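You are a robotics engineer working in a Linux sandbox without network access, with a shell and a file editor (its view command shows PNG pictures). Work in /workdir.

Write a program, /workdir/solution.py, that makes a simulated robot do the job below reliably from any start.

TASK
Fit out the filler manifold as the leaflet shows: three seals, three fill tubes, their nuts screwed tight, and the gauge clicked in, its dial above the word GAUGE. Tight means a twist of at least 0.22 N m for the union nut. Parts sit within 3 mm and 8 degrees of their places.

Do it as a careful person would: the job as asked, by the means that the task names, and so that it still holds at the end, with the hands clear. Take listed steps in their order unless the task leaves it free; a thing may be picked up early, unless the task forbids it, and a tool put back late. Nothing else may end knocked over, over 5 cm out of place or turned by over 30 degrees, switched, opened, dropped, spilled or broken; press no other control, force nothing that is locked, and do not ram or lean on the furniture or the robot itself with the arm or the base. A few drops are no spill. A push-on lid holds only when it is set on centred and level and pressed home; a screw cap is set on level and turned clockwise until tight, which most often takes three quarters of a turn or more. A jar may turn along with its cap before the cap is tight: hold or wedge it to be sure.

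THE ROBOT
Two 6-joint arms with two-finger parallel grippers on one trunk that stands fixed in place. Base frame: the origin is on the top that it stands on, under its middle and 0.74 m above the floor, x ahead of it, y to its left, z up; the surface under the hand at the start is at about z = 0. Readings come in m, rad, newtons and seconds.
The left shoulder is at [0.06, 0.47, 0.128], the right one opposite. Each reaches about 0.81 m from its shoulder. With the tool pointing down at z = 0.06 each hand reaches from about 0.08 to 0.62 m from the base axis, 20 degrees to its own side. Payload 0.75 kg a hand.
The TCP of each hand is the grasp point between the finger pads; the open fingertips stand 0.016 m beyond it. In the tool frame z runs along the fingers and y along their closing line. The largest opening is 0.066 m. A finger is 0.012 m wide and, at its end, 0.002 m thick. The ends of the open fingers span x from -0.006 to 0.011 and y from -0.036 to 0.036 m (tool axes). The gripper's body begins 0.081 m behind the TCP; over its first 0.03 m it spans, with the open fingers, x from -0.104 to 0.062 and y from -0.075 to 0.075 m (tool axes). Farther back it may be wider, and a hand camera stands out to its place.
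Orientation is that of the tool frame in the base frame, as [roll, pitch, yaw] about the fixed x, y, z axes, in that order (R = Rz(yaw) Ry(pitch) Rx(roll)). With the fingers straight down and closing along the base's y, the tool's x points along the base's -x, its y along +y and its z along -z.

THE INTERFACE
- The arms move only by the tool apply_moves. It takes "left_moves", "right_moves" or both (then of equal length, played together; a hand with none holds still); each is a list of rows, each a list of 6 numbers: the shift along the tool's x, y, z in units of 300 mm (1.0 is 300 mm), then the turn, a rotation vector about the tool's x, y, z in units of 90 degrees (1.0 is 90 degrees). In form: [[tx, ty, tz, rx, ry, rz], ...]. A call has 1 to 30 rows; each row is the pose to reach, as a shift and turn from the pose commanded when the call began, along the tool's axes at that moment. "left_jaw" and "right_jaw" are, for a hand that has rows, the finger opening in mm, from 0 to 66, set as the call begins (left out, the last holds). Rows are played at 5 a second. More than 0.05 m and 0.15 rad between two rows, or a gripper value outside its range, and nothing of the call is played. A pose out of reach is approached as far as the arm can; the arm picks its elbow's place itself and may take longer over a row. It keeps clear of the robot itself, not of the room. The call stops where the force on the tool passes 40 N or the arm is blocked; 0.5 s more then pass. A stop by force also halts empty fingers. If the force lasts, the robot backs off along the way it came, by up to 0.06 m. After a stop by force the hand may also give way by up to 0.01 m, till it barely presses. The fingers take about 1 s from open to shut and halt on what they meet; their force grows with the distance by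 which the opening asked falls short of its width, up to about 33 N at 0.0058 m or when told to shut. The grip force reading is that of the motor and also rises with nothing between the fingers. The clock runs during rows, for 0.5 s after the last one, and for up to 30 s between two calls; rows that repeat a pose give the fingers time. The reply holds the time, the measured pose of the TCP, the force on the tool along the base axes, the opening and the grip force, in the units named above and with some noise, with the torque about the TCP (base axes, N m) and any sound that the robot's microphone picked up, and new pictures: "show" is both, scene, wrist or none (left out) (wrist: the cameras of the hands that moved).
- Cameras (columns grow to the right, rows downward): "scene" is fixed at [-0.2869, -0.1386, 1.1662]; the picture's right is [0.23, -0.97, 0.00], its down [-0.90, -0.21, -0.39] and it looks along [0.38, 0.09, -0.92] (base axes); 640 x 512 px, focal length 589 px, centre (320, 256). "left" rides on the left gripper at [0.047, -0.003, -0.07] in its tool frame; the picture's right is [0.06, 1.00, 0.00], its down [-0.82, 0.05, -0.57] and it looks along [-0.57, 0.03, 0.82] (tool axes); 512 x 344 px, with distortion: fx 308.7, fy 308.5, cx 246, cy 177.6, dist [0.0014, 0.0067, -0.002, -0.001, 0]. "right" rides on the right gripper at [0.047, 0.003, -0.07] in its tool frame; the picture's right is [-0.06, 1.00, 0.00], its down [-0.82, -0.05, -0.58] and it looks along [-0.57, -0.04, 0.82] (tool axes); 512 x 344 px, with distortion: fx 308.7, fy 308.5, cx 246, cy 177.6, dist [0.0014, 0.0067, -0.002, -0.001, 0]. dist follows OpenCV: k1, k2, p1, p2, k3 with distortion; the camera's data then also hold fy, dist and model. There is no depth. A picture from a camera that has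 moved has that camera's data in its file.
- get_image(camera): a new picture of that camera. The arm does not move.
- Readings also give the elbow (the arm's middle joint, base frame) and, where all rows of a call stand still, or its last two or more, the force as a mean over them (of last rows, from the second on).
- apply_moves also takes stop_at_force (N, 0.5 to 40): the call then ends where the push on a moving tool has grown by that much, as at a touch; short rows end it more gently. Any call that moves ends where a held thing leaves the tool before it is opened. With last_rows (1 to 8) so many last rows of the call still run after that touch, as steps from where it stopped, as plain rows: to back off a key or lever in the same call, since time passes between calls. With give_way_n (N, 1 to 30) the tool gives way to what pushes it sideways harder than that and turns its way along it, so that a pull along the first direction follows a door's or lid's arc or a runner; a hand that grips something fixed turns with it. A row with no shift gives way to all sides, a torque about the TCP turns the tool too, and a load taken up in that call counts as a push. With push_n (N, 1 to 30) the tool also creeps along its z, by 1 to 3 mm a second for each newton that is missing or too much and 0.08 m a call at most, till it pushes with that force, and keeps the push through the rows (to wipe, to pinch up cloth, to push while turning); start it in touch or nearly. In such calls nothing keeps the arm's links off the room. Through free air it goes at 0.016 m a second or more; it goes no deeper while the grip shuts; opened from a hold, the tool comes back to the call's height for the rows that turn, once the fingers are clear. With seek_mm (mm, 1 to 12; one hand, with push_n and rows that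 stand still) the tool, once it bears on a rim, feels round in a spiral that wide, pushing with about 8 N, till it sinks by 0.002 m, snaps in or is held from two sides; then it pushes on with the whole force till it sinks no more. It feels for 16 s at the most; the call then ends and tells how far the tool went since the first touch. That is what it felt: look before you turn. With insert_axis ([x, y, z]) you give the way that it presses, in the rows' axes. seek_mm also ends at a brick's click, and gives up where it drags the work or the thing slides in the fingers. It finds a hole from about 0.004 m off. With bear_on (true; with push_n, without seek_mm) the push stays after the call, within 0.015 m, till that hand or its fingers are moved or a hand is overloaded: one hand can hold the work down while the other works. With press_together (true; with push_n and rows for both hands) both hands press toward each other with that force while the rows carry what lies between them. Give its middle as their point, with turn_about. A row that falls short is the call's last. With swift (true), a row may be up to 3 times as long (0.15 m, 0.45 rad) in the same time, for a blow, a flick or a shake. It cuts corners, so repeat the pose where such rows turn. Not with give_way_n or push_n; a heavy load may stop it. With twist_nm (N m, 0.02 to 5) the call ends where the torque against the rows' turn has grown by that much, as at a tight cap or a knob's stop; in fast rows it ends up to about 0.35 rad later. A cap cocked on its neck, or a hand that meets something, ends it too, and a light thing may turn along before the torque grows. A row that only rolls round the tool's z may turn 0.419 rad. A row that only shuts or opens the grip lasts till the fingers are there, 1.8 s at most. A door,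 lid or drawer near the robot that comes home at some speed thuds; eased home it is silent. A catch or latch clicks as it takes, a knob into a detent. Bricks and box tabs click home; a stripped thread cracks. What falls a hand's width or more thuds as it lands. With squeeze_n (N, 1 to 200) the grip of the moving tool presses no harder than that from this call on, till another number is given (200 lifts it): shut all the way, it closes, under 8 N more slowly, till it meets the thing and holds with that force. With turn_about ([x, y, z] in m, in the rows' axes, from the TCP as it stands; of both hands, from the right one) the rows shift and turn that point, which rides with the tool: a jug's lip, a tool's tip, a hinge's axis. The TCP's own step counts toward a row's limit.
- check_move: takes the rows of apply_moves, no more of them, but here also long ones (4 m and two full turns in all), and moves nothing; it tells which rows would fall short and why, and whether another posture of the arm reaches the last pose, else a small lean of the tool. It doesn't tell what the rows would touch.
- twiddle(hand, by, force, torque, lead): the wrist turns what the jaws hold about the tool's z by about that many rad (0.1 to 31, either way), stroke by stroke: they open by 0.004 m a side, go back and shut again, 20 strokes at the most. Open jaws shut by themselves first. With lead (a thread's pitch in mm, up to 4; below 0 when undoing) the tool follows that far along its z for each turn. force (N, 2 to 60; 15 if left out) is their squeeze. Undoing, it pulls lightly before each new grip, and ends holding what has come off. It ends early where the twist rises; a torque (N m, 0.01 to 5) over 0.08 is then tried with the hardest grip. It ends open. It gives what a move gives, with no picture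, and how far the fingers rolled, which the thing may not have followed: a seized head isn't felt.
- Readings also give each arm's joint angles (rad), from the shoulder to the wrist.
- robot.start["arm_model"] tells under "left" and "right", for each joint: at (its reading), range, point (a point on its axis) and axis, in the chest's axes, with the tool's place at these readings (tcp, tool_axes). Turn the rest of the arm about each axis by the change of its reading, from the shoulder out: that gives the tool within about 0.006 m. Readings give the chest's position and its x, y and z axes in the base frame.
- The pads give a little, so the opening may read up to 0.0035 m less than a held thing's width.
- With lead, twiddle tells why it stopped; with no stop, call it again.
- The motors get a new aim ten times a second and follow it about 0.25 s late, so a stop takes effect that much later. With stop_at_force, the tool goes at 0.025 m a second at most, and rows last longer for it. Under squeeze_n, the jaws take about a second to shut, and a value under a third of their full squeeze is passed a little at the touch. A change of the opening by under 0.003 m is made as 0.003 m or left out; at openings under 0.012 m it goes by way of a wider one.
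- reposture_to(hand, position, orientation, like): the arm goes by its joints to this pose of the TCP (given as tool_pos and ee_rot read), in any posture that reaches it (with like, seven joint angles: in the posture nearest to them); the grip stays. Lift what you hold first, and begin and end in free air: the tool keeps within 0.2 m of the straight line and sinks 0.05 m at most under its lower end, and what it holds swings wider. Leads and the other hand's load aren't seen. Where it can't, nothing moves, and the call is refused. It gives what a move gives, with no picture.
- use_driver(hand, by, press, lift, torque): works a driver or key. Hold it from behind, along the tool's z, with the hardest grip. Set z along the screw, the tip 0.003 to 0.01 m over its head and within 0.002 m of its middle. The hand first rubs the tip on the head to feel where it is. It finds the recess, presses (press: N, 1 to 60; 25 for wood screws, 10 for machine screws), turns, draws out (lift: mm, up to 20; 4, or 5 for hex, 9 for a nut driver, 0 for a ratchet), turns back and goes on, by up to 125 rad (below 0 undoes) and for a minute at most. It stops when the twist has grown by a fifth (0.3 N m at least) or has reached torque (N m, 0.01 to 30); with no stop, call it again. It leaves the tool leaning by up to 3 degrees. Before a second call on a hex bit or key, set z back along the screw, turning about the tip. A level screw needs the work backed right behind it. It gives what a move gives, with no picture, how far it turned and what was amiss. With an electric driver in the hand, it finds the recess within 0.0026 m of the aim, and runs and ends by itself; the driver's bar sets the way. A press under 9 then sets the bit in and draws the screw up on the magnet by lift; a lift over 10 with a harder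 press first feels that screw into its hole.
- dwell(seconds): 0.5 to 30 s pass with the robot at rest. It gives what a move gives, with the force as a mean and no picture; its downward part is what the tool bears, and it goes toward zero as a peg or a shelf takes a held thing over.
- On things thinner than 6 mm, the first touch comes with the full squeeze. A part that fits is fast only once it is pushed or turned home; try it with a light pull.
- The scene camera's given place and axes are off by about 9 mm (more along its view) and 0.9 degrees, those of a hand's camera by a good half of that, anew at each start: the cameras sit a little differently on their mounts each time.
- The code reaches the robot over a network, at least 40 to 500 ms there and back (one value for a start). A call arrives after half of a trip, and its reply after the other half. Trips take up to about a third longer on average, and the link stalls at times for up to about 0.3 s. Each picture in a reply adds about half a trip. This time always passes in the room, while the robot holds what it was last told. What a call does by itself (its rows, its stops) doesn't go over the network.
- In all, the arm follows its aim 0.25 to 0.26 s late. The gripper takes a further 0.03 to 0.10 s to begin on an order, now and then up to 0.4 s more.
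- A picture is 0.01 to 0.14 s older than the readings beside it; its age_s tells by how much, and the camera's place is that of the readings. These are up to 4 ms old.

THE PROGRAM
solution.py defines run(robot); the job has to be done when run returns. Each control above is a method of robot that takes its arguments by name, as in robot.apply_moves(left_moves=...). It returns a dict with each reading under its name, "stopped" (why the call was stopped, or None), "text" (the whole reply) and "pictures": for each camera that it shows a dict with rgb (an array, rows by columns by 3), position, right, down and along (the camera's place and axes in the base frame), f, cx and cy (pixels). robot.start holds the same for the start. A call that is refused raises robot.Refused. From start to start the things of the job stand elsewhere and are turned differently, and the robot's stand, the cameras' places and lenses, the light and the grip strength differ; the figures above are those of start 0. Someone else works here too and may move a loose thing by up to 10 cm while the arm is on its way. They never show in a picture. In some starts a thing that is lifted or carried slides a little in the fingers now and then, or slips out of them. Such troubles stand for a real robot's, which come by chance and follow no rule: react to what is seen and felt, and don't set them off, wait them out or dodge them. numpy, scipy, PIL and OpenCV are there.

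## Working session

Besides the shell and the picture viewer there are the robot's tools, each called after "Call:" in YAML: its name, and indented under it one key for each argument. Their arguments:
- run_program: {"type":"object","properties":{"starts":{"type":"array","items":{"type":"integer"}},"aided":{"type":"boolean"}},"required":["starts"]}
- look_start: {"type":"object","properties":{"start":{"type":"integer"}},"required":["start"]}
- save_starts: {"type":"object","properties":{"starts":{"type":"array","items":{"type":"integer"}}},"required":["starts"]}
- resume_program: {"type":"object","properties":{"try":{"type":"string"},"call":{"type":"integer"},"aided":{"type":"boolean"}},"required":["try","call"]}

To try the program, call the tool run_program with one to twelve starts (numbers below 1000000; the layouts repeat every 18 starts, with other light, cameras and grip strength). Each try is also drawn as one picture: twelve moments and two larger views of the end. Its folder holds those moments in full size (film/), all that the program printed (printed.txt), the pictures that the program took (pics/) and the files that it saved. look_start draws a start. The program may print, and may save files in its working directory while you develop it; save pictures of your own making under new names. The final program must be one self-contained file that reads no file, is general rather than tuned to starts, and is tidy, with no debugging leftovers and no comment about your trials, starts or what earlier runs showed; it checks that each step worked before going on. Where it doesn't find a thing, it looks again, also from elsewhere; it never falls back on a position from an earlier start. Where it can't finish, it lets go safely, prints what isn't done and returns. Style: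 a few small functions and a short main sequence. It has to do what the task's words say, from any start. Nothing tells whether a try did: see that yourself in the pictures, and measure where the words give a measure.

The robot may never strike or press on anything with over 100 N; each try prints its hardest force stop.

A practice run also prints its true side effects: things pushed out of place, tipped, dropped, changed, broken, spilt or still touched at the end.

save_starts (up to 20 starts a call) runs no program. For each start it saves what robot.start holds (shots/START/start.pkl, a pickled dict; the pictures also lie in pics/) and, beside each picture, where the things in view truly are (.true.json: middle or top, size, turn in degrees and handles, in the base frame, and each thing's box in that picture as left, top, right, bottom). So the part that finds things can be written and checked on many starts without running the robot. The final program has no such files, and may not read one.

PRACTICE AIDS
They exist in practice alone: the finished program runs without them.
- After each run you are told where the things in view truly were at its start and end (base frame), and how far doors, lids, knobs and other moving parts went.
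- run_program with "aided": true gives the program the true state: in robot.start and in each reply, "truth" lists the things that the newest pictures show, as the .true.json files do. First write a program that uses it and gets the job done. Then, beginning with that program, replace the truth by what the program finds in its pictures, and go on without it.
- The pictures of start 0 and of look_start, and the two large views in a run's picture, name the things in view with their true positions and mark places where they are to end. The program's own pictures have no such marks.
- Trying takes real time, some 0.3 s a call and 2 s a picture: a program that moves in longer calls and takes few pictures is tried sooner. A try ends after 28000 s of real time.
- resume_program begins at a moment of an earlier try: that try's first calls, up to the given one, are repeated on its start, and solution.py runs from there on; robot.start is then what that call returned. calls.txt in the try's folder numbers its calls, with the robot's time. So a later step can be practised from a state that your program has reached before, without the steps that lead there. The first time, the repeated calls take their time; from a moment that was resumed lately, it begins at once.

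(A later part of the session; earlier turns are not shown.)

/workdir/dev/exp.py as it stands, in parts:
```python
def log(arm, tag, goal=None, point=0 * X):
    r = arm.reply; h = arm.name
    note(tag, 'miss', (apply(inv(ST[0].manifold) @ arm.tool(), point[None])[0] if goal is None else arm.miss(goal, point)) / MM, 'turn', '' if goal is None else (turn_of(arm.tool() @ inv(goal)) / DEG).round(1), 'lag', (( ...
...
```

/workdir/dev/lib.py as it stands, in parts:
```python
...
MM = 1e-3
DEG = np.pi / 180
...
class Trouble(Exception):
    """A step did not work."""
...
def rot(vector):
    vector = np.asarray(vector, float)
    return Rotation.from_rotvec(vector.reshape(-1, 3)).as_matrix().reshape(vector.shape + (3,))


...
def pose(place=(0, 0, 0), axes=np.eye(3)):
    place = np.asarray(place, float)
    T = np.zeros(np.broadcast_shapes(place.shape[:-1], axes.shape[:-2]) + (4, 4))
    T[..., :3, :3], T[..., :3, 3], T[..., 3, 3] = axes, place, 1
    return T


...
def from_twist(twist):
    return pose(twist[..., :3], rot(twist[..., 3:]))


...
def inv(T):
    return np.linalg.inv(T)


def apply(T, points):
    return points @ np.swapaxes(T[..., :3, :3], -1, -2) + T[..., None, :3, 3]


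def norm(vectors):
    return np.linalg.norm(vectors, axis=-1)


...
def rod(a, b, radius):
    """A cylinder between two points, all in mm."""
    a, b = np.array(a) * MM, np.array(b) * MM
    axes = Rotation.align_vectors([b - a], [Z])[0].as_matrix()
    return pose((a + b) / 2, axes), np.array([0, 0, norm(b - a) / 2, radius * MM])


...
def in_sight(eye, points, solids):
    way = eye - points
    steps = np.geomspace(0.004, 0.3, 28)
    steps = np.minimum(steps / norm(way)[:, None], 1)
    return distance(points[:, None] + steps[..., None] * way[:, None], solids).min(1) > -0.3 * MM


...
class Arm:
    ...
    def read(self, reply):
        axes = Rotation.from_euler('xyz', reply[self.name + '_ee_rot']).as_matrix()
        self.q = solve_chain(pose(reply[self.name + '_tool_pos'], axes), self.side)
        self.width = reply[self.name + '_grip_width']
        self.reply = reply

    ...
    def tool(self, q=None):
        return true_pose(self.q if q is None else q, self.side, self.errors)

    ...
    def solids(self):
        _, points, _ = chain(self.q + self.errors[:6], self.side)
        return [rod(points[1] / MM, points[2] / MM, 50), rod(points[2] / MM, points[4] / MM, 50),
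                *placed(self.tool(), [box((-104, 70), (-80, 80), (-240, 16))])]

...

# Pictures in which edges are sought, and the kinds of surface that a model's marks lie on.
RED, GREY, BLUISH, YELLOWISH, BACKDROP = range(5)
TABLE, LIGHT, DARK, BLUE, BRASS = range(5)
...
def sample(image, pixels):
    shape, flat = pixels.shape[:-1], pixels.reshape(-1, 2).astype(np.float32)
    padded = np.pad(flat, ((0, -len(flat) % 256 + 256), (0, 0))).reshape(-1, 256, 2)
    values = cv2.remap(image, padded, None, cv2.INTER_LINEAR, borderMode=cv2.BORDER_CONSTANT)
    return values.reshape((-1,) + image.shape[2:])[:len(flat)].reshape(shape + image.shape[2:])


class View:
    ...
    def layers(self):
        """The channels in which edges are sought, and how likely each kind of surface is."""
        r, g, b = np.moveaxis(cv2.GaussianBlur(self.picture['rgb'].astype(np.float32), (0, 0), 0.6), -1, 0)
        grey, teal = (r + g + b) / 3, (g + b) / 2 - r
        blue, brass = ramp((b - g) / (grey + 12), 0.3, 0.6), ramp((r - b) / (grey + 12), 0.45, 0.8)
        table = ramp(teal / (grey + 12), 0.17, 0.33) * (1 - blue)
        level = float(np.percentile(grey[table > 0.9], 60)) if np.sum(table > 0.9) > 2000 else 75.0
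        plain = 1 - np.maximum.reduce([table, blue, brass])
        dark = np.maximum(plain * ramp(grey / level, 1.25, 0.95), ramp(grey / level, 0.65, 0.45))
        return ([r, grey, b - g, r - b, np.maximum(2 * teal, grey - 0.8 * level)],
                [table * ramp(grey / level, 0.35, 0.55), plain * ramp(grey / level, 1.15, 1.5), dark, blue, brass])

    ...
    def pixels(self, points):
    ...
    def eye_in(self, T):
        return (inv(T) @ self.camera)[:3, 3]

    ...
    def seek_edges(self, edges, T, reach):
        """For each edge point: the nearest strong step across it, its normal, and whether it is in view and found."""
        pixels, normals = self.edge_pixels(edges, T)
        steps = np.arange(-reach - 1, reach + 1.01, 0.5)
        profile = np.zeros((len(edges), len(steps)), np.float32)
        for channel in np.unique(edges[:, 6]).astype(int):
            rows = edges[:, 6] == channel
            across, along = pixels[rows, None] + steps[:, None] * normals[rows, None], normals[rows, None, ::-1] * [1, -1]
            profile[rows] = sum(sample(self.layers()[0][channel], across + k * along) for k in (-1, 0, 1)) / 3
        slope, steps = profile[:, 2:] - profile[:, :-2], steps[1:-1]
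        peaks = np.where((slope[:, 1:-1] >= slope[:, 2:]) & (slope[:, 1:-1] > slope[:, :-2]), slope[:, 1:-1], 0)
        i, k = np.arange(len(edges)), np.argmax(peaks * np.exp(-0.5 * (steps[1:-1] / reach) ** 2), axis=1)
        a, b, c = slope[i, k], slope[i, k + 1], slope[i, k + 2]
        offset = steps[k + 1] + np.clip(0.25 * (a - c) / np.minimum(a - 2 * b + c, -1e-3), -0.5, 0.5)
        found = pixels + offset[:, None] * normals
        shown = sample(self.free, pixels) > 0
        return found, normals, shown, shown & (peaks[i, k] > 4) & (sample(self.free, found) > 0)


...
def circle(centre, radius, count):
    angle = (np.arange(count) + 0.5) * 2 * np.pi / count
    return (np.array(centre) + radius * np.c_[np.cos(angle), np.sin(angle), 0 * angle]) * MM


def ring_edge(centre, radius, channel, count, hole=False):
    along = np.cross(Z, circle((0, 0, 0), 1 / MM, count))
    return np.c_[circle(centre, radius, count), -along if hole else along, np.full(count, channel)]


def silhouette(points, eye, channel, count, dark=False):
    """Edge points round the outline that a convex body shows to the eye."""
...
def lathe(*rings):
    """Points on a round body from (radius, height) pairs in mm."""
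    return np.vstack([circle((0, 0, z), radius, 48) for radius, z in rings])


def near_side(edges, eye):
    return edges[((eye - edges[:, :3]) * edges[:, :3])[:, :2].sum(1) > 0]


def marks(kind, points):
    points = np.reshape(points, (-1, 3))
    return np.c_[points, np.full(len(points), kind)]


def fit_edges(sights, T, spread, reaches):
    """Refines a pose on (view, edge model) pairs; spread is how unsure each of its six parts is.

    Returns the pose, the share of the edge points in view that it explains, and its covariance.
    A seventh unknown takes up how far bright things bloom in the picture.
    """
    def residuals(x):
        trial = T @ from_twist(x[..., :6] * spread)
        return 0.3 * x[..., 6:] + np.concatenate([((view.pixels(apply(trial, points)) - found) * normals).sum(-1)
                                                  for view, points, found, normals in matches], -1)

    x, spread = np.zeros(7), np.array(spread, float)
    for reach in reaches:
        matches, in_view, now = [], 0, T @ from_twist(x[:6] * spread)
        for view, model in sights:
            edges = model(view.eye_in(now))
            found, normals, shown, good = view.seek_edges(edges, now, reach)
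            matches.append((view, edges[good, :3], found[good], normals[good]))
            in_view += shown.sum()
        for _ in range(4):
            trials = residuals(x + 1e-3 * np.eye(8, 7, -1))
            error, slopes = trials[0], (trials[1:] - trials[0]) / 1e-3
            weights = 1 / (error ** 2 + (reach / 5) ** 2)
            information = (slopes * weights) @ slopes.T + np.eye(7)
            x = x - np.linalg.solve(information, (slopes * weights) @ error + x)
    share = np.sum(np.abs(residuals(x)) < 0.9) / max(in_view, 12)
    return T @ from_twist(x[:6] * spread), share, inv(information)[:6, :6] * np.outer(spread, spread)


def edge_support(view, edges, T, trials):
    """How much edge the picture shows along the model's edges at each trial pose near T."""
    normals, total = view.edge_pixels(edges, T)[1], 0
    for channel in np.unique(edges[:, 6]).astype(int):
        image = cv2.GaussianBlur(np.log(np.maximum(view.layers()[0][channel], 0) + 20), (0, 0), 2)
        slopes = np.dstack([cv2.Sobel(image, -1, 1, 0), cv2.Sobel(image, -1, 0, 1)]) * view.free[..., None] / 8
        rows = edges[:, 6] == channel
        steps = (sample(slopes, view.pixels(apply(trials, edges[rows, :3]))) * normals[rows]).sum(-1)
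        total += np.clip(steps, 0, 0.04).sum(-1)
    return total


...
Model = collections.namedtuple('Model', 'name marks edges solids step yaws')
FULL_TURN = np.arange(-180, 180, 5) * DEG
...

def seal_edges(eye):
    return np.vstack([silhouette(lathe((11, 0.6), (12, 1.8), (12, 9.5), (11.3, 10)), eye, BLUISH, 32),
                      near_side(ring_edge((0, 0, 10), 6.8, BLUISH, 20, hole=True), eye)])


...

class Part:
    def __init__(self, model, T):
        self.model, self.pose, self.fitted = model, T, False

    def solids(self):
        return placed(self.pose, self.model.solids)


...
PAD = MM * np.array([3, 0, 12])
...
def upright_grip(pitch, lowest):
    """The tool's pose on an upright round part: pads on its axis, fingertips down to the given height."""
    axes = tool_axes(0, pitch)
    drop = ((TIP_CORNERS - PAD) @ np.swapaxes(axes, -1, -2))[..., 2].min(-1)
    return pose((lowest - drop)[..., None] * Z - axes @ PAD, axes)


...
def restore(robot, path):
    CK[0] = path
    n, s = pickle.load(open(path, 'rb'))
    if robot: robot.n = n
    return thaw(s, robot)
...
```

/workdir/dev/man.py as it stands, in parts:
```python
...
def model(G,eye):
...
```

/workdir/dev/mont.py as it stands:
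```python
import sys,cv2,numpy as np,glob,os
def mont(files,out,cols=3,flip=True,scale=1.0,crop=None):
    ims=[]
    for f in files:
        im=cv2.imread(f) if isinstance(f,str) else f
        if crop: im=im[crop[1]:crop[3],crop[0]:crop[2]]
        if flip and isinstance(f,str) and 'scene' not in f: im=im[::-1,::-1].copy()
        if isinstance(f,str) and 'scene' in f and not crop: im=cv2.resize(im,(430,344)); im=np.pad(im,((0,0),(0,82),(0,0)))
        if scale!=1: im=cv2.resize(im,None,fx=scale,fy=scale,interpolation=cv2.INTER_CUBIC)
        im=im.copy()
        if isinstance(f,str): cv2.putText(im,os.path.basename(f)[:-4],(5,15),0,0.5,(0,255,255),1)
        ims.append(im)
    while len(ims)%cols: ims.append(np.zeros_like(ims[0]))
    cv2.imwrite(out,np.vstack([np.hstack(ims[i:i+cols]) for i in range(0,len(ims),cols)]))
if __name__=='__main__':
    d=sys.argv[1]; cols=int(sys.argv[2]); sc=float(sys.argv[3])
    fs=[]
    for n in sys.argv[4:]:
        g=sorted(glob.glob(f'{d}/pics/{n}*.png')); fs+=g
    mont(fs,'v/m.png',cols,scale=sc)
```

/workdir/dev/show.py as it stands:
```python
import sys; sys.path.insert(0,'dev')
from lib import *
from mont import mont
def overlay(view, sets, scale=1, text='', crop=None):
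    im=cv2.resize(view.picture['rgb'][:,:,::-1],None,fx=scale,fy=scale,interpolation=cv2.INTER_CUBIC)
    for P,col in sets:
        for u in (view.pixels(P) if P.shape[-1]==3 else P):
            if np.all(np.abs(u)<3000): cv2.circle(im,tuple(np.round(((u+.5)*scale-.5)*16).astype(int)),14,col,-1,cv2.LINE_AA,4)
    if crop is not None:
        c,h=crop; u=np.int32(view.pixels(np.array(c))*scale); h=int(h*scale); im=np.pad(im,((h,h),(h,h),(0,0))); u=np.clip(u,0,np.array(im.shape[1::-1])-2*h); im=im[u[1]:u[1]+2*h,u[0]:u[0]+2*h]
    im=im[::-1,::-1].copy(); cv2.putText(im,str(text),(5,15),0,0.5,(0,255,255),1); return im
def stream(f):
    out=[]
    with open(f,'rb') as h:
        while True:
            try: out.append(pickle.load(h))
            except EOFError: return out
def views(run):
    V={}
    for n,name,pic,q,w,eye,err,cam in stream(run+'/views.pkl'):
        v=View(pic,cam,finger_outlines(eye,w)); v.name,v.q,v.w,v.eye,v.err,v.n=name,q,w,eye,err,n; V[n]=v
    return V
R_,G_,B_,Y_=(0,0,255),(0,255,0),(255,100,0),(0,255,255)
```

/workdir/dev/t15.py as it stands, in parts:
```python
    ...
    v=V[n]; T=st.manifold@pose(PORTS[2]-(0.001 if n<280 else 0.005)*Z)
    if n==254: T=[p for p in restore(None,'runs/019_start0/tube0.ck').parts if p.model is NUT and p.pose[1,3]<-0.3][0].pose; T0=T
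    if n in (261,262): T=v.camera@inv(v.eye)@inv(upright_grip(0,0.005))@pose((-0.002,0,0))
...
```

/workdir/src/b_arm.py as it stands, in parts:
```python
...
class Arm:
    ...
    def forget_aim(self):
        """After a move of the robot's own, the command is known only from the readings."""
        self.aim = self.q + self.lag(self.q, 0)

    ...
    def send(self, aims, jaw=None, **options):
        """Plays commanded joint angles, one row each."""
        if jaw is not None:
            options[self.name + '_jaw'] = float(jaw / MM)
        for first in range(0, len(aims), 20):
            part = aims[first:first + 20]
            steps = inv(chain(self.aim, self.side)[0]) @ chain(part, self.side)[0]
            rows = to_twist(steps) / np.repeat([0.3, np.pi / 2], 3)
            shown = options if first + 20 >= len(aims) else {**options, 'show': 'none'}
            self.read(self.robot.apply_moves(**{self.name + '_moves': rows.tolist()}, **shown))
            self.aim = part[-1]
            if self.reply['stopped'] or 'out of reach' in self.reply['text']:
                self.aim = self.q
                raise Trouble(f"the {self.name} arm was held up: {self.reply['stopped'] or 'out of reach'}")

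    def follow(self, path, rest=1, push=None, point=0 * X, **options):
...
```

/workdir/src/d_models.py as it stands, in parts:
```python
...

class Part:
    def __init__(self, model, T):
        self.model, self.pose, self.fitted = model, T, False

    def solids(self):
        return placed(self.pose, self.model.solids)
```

View /workdir/v/m.png

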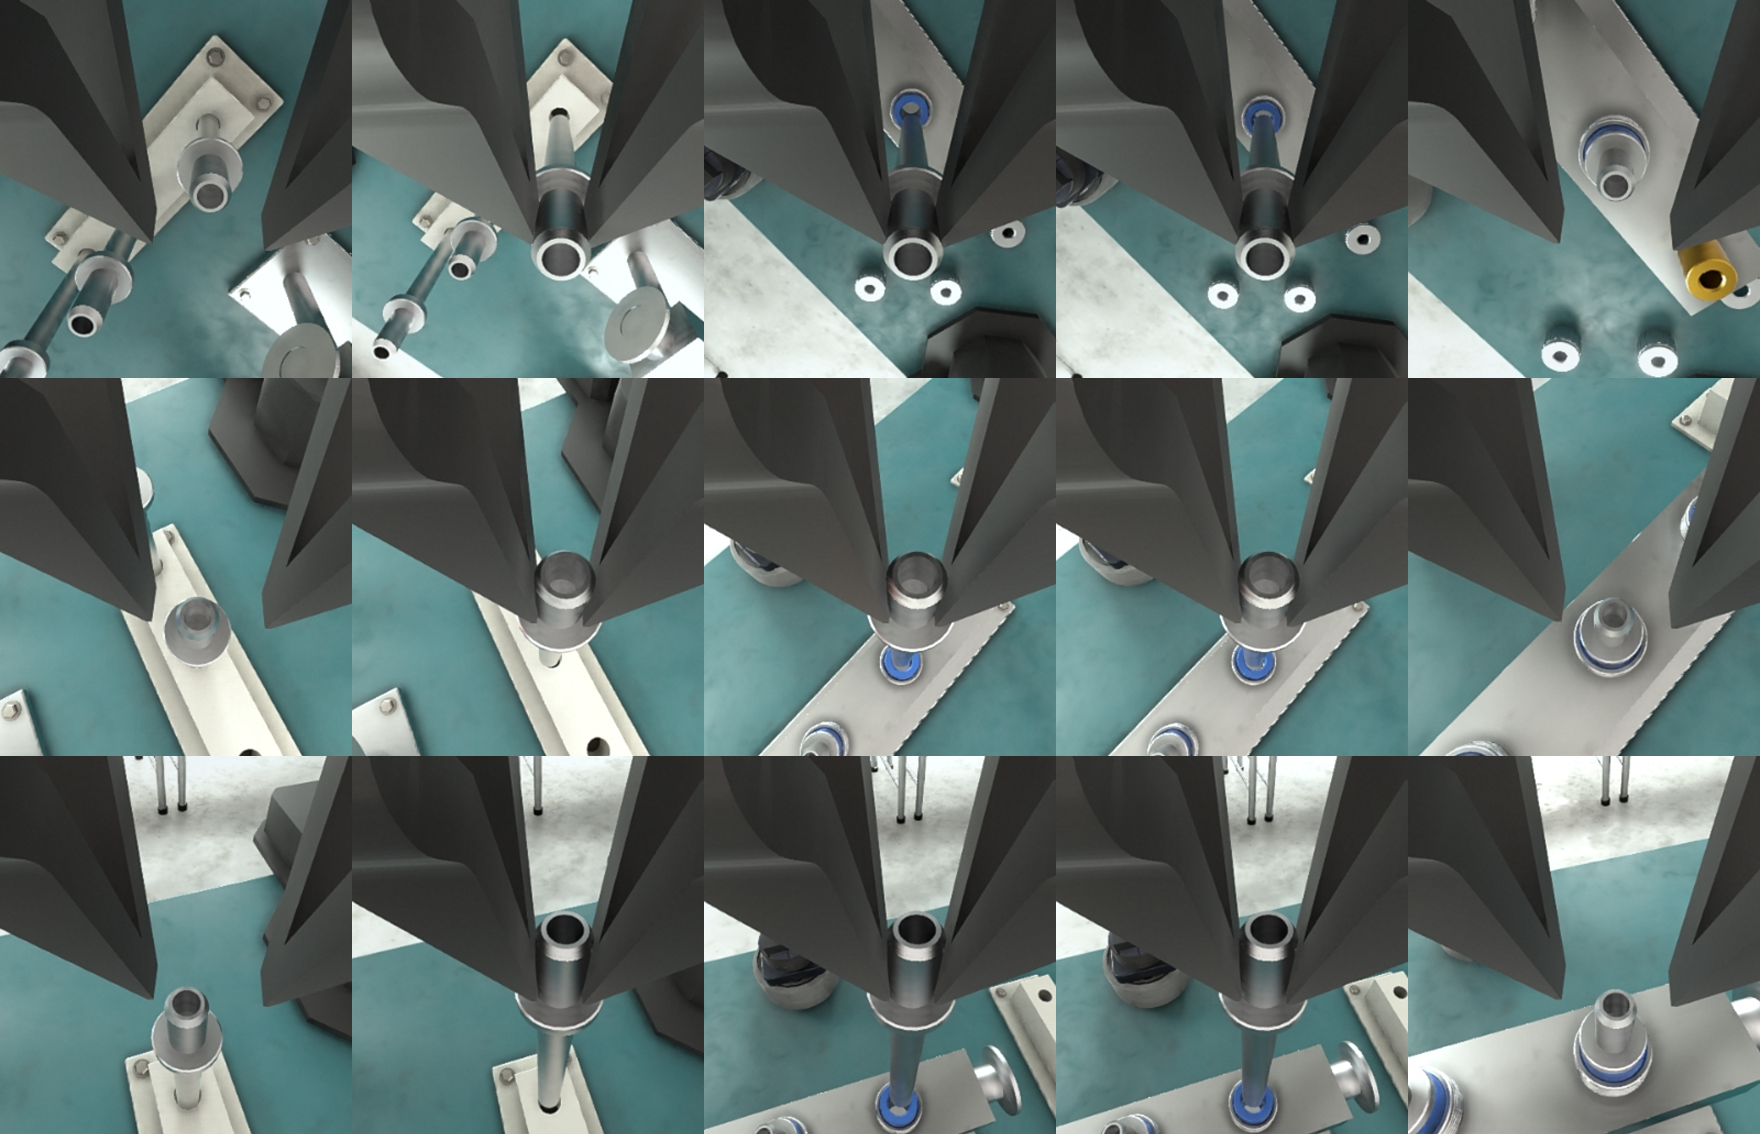

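```bash
cd /workdir; cp -r src /tmp/src_ctx3; python3 - <<'E'
import re
p='src/c_vision.py'; s=open(p).read()
s=s.replace("""# Pictures in which edges are sought, and the kinds of surface that a model's marks lie on.
RED, GREY, BLUISH, YELLOWISH, BACKDROP = range(5)""","""# Channels in which edges are sought (ANY: a step of any colour, either way), and kinds of surface for a model's marks.
RED, GREY, BLUISH, YELLOWISH, BACKDROP, ANY = range(6)""")
s=s.replace("return ([r, grey, b - g, r - b, np.maximum(2 * teal, grey - 0.8 * level)],","return ([r, grey, b - g, r - b, np.maximum(2 * teal, grey - 0.8 * level), np.dstack([r, g, b])],")
s=s.replace("""        profile = np.zeros((len(edges), len(steps)), np.float32)
""","""        slope = np.zeros((len(edges), len(steps) - 2), np.float32)
""")
s=s.replace("""            profile[rows] = sum(sample(self.layers()[0][channel], across + k * along) for k in (-1, 0, 1)) / 3
        slope, steps = profile[:, 2:] - profile[:, :-2], steps[1:-1]
""","""            profile = sum(sample(self.layers()[0][channel], across + k * along) for k in (-1, 0, 1)) / 3
            rise = profile[:, 2:] - profile[:, :-2]
            slope[rows] = np.abs(rise).max(-1) if channel == ANY else rise
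        steps = steps[1:-1]
""")
s=s.replace("""def fit_edges(sights, T, spread, reaches):
    \"\"\"Refines a pose on (view, edge model) pairs; spread is how unsure each of its six parts is.
""","""def fit_edges(sights, T, spread, reaches, pivot=np.eye(4)):
    \"\"\"Refines a pose on (view, edge model) pairs; spread is how unsure its six parts are, at a pivot on the model.
""")
s=s.replace("""    def residuals(x):
        trial = T @ from_twist(x[..., :6] * spread)
        return 0.3 * x[..., 6:] + np.concatenate([((view.pixels(apply(trial, points)) - found) * normals).sum(-1)
                                                  for view, points, found, normals in matches], -1)
""","""    def moved(x):
        return T @ pivot @ from_twist(x[..., :6] * spread) @ inv(pivot)

    def residuals(x):
        return np.concatenate([((view.pixels(apply(moved(x), edges[:, :3])) - found) * normals).sum(-1)
                               + 0.3 * x[..., 6:] * (edges[:, 6] != ANY) for view, edges, found, normals in matches], -1)
""")
s=s.replace("matches, in_view, now = [], 0, T @ from_twist(x[:6] * spread)","matches, in_view, now = [], 0, moved(x)")
s=s.replace("matches.append((view, edges[good, :3], found[good], normals[good]))","matches.append((view, edges[good], found[good], normals[good]))")
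s=s.replace("return T @ from_twist(x[:6] * spread), share,","return moved(x), share,")
s=s.replace("""        image = cv2.GaussianBlur(np.log(np.maximum(view.layers()[0][channel], 0) + 20), (0, 0), 2)
""","""        image = np.log(np.maximum(view.layers()[0][RED if channel == ANY else channel], 0) + 20)
        image = cv2.GaussianBlur(image, (0, 0), 2)
""")
s=s.replace("total += np.clip(steps, 0, 0.04).sum(-1)","total += np.clip(np.abs(steps) if channel == ANY else steps, 0, 0.04).sum(-1)")
open(p,'w').write(s)

p='src/d_models.py'; s=open(p).read()
a=s.index('def seal_edges'); b=s.index('class Part')
new='''def outlines(bodies, solids, eye):
    """The outlines of convex bodies (points, channel, count), less what lies before or behind another of them."""
    found = []
    for i, (points, channel, count) in enumerate(bodies):
        edges = silhouette(points, eye, channel, count, dark=channel == BACKDROP)
        behind = edges[:, :3] + 0.012 * (edges[:, :3] - eye) / norm(edges[:, :3] - eye)[:, None]
        found.append(edges[in_sight(eye, behind, solids[:i] + solids[i + 1:])])
    return np.vstack(found)


def seal_edges(eye):
    outline = silhouette(lathe((11, 0.6), (12, 1.8), (12, 9.5), (11.3, 10)), eye, BLUISH, 40)
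    return np.vstack([outline, near_side(ring_edge((0, 0, 10), 6.8, BLUISH, 20, hole=True), eye)])


SEAL = Model('seal', np.vstack([marks(BLUE, circle((0, 0, 10), 9.5, 8)), marks(BLUE, circle((0, 0, 5), 9.5, 4))]),
             seal_edges, [rod((0, 0, 0), (0, 0, 10), 12)], 0.002, [0])

NUT = Model('nut', np.vstack([marks(LIGHT, circle((0, 0, 24), 13, 4)), marks(DARK, circle((0, 0, 24), 2, 3)),
                              marks(LIGHT, circle((0, 0, 24), 16, 6)), marks(TABLE, circle((0, 0, 12), 36, 8))]),
            lambda eye: np.vstack([ring_edge((0, 0, 24), 19.4, RED, 32), near_side(ring_edge((0, 0, 24), 7, RED, 20, hole=True), eye)]),
            [rod((0, 0, 0), (0, 0, 24), 20)], 0.002, [0])

# A tube's frame is at its lower end.
TUBE_SOLIDS = [rod((0, 0, 0), (0, 0, 165), 6), rod((0, 0, 136), (0, 0, 139), 12)]


def tube_edges(eye):
    shaft = lathe((4.9, 0), (6, 2.5), (6, 135))
    edges = np.vstack([
        ring_edge((0, 0, 165), 3.8, GREY, 16, hole=True), silhouette(lathe((6, 141), (6, 162.5), (4.9, 165)), eye, ANY, 30),
        silhouette(lathe((12, 136), (12, 139)), eye, ANY, 36), silhouette(shaft, eye, ANY, 40),
        near_side(ring_edge((0, 0, 0), 4.9, ANY, 16), eye)])
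    inner = (np.abs(edges[:, 2] - 0.141) < 0.2 * MM) | (np.abs(edges[:, 2] - 0.135) < 0.2 * MM)
    return edges[in_sight(eye, edges[:, :3], TUBE_SOLIDS) & ~inner]


TUBE = Model('tube', np.vstack([marks(DARK, MM * np.array([0, 0, 165])), marks(LIGHT, circle((0, 0, 140), 9.5, 6))]),
             tube_edges, TUBE_SOLIDS, 0.002, [0])

# The gauge's frame is under the middle of its case as it lies on its dial, with the stem toward +x.
ALONG_STEM = pose(12 * MM * Z, rot(Y * np.pi / 2))
GAUGE_SOLIDS = [rod((0, 0, 0), (0, 0, 24), 25), rod((24, 0, 12), (39, 0, 12), 8.5), rod((39, 0, 12), (54, 0, 12), 4)]
GAUGE_BODIES = [(lathe((24.3, 0), (25, 1), (25, 23), (24.3, 24)), BACKDROP, 36),
                (apply(ALONG_STEM, np.vstack([circle((0, 0, z), 9.8, 6) for z in (24, 39)])), YELLOWISH, 24),
                (apply(ALONG_STEM, lathe((4, 39), (4, 50), (2.6, 54))), YELLOWISH, 24)]
GAUGE = Model('gauge', np.vstack([
    marks(BRASS, MM * np.array([(32, 0, 19), (47, 0, 13)])), marks(DARK, circle((0, 0, 24), 18, 8)),
    marks(BRASS, MM * np.array([(29, 0, 19), (35, 0, 17), (43, 0, 13), (51, 0, 12)])), marks(DARK, circle((0, 0, 24), 8, 3))]),
    functools.partial(outlines, GAUGE_BODIES, GAUGE_SOLIDS), GAUGE_SOLIDS, 0.002, FULL_TURN)


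'''
s=s[:a]+new+s[b:]
open(p,'w').write(s)
E
cat src/*.py dev/hook.py > dev/lib.py
cat > dev/u1.py <<'E'
import sys; sys.path.insert(0,'dev')
from show import *
V=views('runs/019_start0'); ns=list(V)
st=restore(None,'runs/018_start0/seals.ck')
tubes = sorted([p for p in st.parts if p.model is TUBE], key=lambda p: -p.pose[0, 3])
ims=[]
for k,(pitch,part) in enumerate(zip((55,15,0),tubes)):
    n=ns[8*k:8*k+8]
    v=V[n[0]]
    T,sh,cov=fit_edges([(v,TUBE.edges)],pose(part.pose[:3,3]),[3*MM,3*MM,1.5*MM,.01,.01,1e-3],(10,6,4,2.5),pose(0.15*Z))
    print('rack',sh,(apply(T,np.array([[0,0,.15],[0,0,0]]))-part.pose[:3,3])/MM)
    ims.append(overlay(v,[(apply(T,TUBE.edges(v.eye_in(T))[:,:3]),R_)],2,n[0],(apply(T,np.array([[0,0,.12]]))[0],110)))
    held=inv(upright_grip(pitch*DEG,0.143))
    for m in n[1:4]:
        v=V[m]; tool=v.camera@inv(v.eye)
        T,sh,cov=fit_edges([(v,TUBE.edges)],tool@held,[3*MM,1*MM,3*MM,.02,.06,.02],(12,8,4,2.5),inv(held)@pose(PAD))
        d=inv(tool@held)@T
        print(m,round(sh,2),'tip',d[:3,3]/MM,'grip',(apply(d,np.array([[0,0,.15]]))[0]-[0,0,.15])/MM,np.sqrt(np.diag(cov))/MM)
        ims.append(overlay(v,[(apply(T,TUBE.edges(v.eye_in(T))[:,:3]),R_)],2,m,(apply(T,np.array([[0,0,.12]]))[0],110)))
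mont(ims,'v/m.png',4,scale=1)
E
python3 dev/u1.py
```

```text
rack 0.6 [[ -0.952  -2.055 152.554]
 [ -2.407  -3.893   2.572]]
178 0.61 tip [-3.701 -0.103 -5.346] grip [ 3.086  0.111 -5.499] [ 0.263  0.062  0.569 16.606  2.261 11.11 ]
179 0.63 tip [-0.039  0.202 -4.37 ] grip [ 3.029  0.127 -4.401] [ 0.211  0.053  0.364 16.395  2.097 11.275]
188 0.75 tip [-1.825 -0.331 -6.604] grip [ 3.888  0.229 -6.714] [ 0.179  0.064  0.325 16.433  1.755 11.084]
rack 0.5909090909090909 [[ -1.03   -2.208 151.366]
 [ -3.214  -2.273   1.382]]
208 0.51 tip [ 3.144 -0.561 -1.421] grip [-1.561  0.081 -1.496] [ 0.144  0.058  0.278  4.938  1.313 18.96 ]
209 0.54 tip [ 4.57  -1.37  -1.056] grip [-0.958 -0.213 -1.163] [ 0.158  0.075  0.292  4.897  1.275 19.109]
218 0.56 tip [ 4.39  -1.089 -0.938] grip [-0.924 -0.257 -1.035] [ 0.157  0.072  0.29   4.852  1.417 19.06 ]
rack 0.43478260869565216 [[ -2.092  -3.033 149.367]
 [ -4.955  -1.767  -0.601]]
234 0.67 tip [ 3.097 -0.497 -3.78 ] grip [-3.769  0.086 -3.938] [ 0.185  0.045  0.298  0.953  1.794 19.757]
235 0.71 tip [ 0.06  -0.388 -3.209] grip [-3.579  0.055 -3.254] [ 0.154  0.044  0.258  0.856  1.603 19.719]
241 0.7 tip [ 2.777 -0.164 -5.054] grip [-4.502 -0.053 -5.23 ] [ 0.165  0.054  0.289  0.994  1.747 19.74 ]
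```

View /workdir/v/m.png

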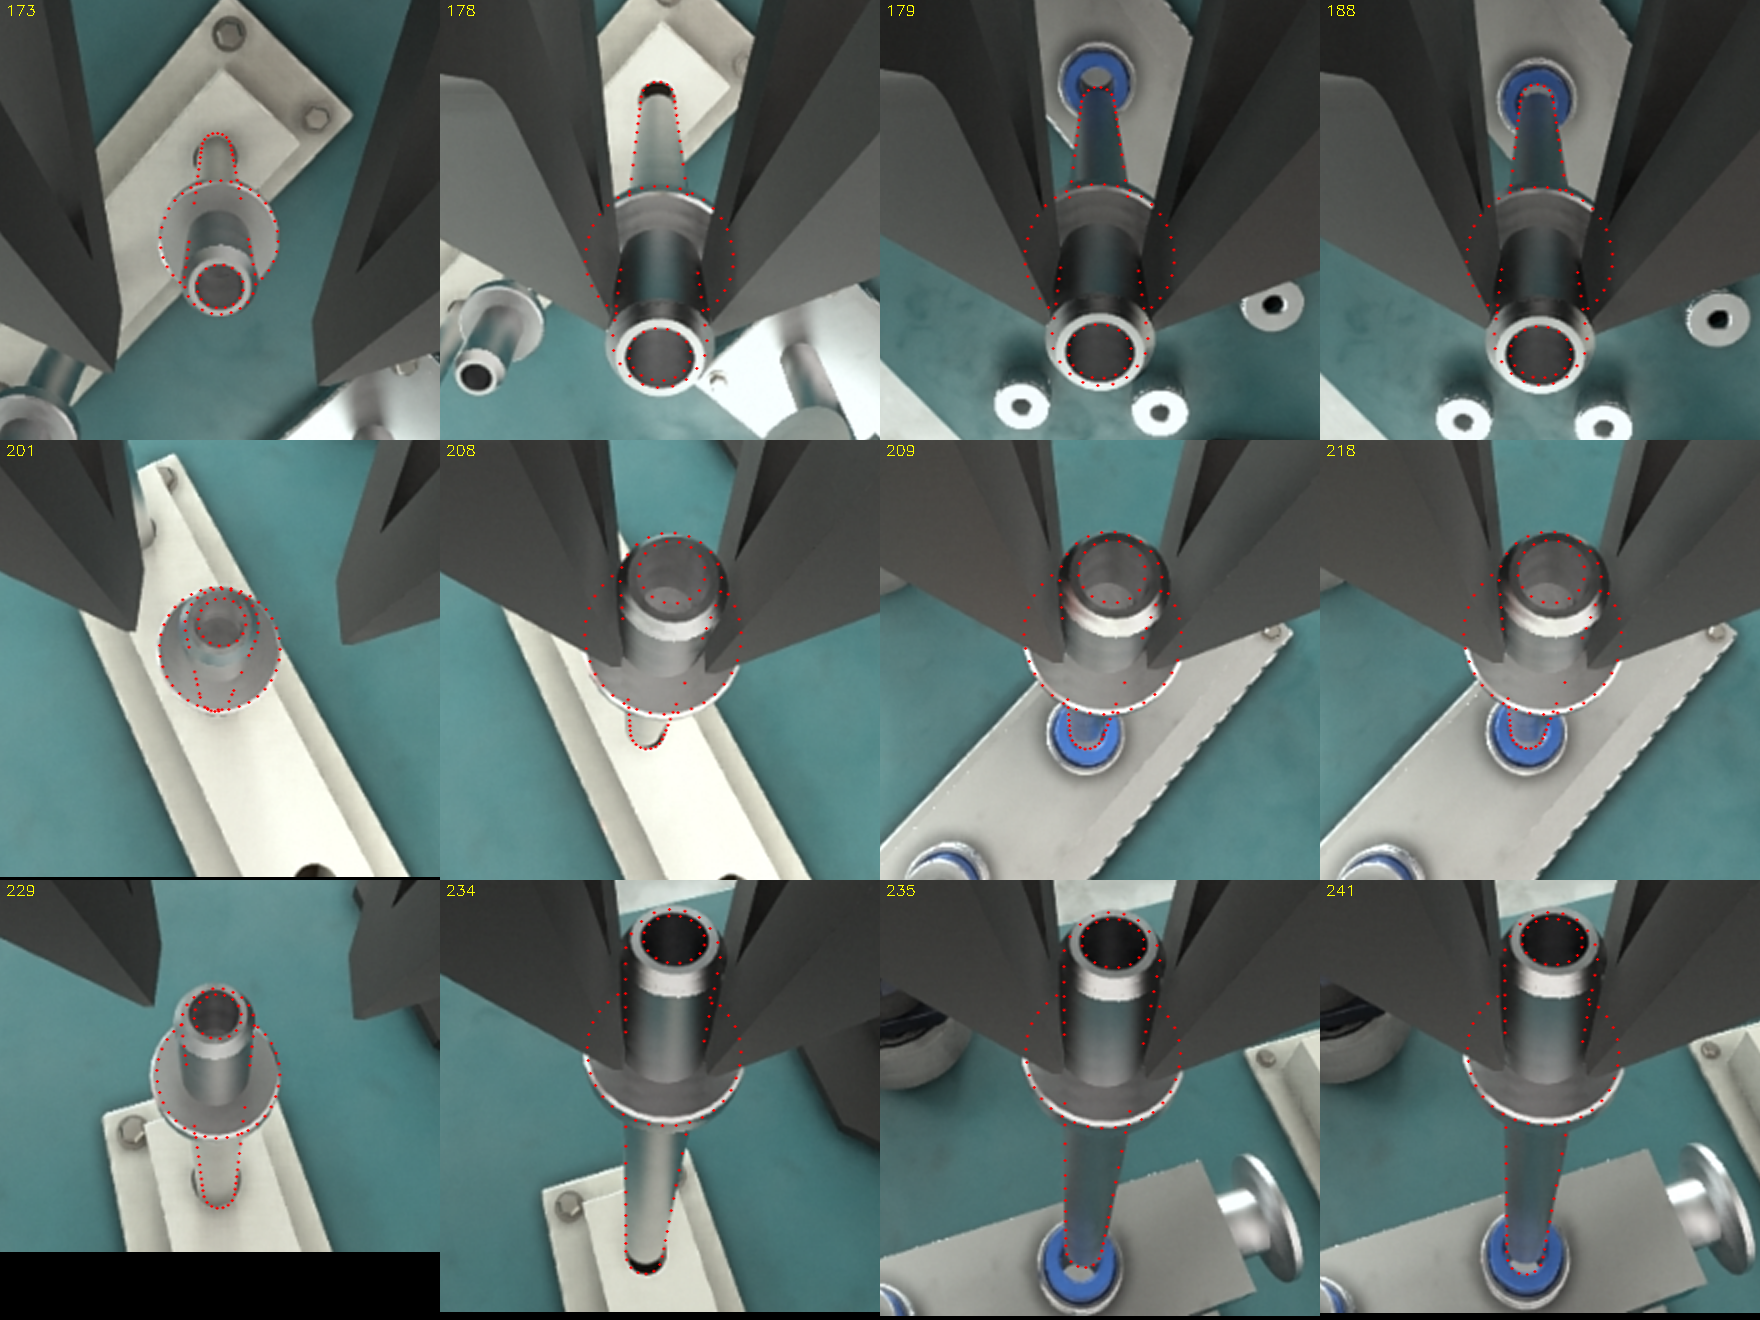

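```bash
cd /workdir; python3 - <<'E'
p='src/d_models.py'; s=open(p).read()
a=s.index('def tube_edges'); b=s.index('TUBE = Model')
s=s[:a]+'''def tube_edges(eye):
    stub = silhouette(lathe((6, 141), (6, 162.5), (4.9, 165)), eye, ANY, 30)
    edges = np.vstack([ring_edge((0, 0, 165), 3.8, GREY, 16, hole=True), stub[stub[:, 2] > 0.142],
                       silhouette(lathe((12, 136), (12, 139)), eye, ANY, 36)])
    return edges[in_sight(eye, edges[:, :3], TUBE_SOLIDS)]


'''+s[b:]
s=s.replace('''def seal_edges(eye):
    outline = silhouette(lathe((11, 0.6), (12, 1.8), (12, 9.5), (11.3, 10)), eye, BLUISH, 40)
    return np.vstack([outline, near_side(ring_edge((0, 0, 10), 6.8, BLUISH, 20, hole=True), eye)])
''','''def seal_edges(eye):
    outline = silhouette(lathe((11, 0.6), (12, 1.8), (12, 9.5), (11.3, 10)), eye, BLUISH, 40)
    return np.vstack([outline, near_side(ring_edge((0, 0, 10), 6.8, BLUISH, 20, hole=True), eye)])


def seal_top_edges(eye):
    """Without the foot, which a port mirrors."""
    edges = seal_edges(eye)
    return edges[edges[:, 2] > 5 * MM]
''')
s=s.replace('''class Part:
    def __init__(self, model, T):
        self.model, self.pose, self.fitted = model, T, False
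''','''class Part:
    """A part that lies loose (seat None), or stands in a seat."""

    def __init__(self, model, T, seat=None):
        self.model, self.pose, self.seat = model, T, seat
''')
open(p,'w').write(s)

p='src/b_arm.py'; s=open(p).read()
s=s.replace('''            if self.reply['stopped'] or 'out of reach' in self.reply['text']:
                self.aim = self.q
                raise Trouble(f"the {self.name} arm was held up: {self.reply['stopped'] or 'out of reach'}")
''','''            if self.reply['stopped'] or np.abs(self.aim - self.q).max() > 0.2:
                self.aim = self.q
                raise Trouble(f"the {self.name} arm was held up: {self.reply['stopped'] or 'out of reach'}")
            if 'out of reach' in self.reply['text']:
                self.forget_aim()
''')
open(p,'w').write(s)
E
grep -n "sound\|click\|thud" -i runs/0*/notes.txt | head; python3 - <<'E'
import sys; sys.path.insert(0,'/workdir/dev')
import os; os.chdir('/workdir')
from show import *
c=stream('runs/023_start0/calls.pkl')
print(c[-1][3].keys()); print(c[-1][3]['text'])
E
```

```text
dict_keys(['stopped', 'text', 't', 'left_tool_pos', 'left_ee_rot', 'left_ft_force', 'left_mean force', 'left_wrist_torque', 'left_grip_width', 'left_grip_force', 'left_joint angles', 'left_elbow', 'right_tool_pos', 'right_ee_rot', 'right_ft_force', 'right_mean force', 'right_wrist_torque', 'right_grip_width', 'right_grip_force', 'right_joint angles', 'right_elbow', 'right hand out of reach, approached as far as the arm can', "right joints allow a turn about the tool's z of", 'chest position', 'chest axes', 'truth', 'pictures'])
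t: 625.4
left_tool_pos: [0.2627, 0.4707, 0.3393]
left_ee_rot: [3.121, 0.082, 3.103]
left_ft_force: [0.2, -0.6, -0.6]
left_mean force: [0.6, -0.12, 0.28]
left_wrist_torque: [-0.01, -0.01, 0.0]
left_grip_width: 0.0276
left_grip_force: 0.0
left_joint angles: [0.016, -0.492, 0.0, 1.66, -0.021, 1.894, -0.03]
left_elbow: [-0.029, 0.471, 0.4211]
right_tool_pos: [0.2858, -0.3915, 0.0948]
right_ee_rot: [-3.095, 1.316, -1.089]
right_ft_force: [-0.9, 0.5, 1.1]
right_mean force: [-0.23, -0.14, 1.27]
right_wrist_torque: [0.1, 0.03, 0.01]
right_grip_width: 0.066
right_grip_force: 0.1
right_joint angles: [-0.305, 0.328, 0.0, 2.215, 0.81, 1.731, -2.719]
right_elbow: [0.206, -0.5159, 0.3929]
right hand out of reach, approached as far as the arm can: row 1 (row 1: the arm can't take that pose from this posture; short by 0.0 m and 0.052 rad)
right joints allow a turn about the tool's z of: [5.76, -0.349]
chest position: [-0.0001, 0.0, 0.1281]
chest axes: [[1.0, 0.0, 0.0], [0.0, 1.0, 0.0], [0.0, 0.0, 1.0]]
```

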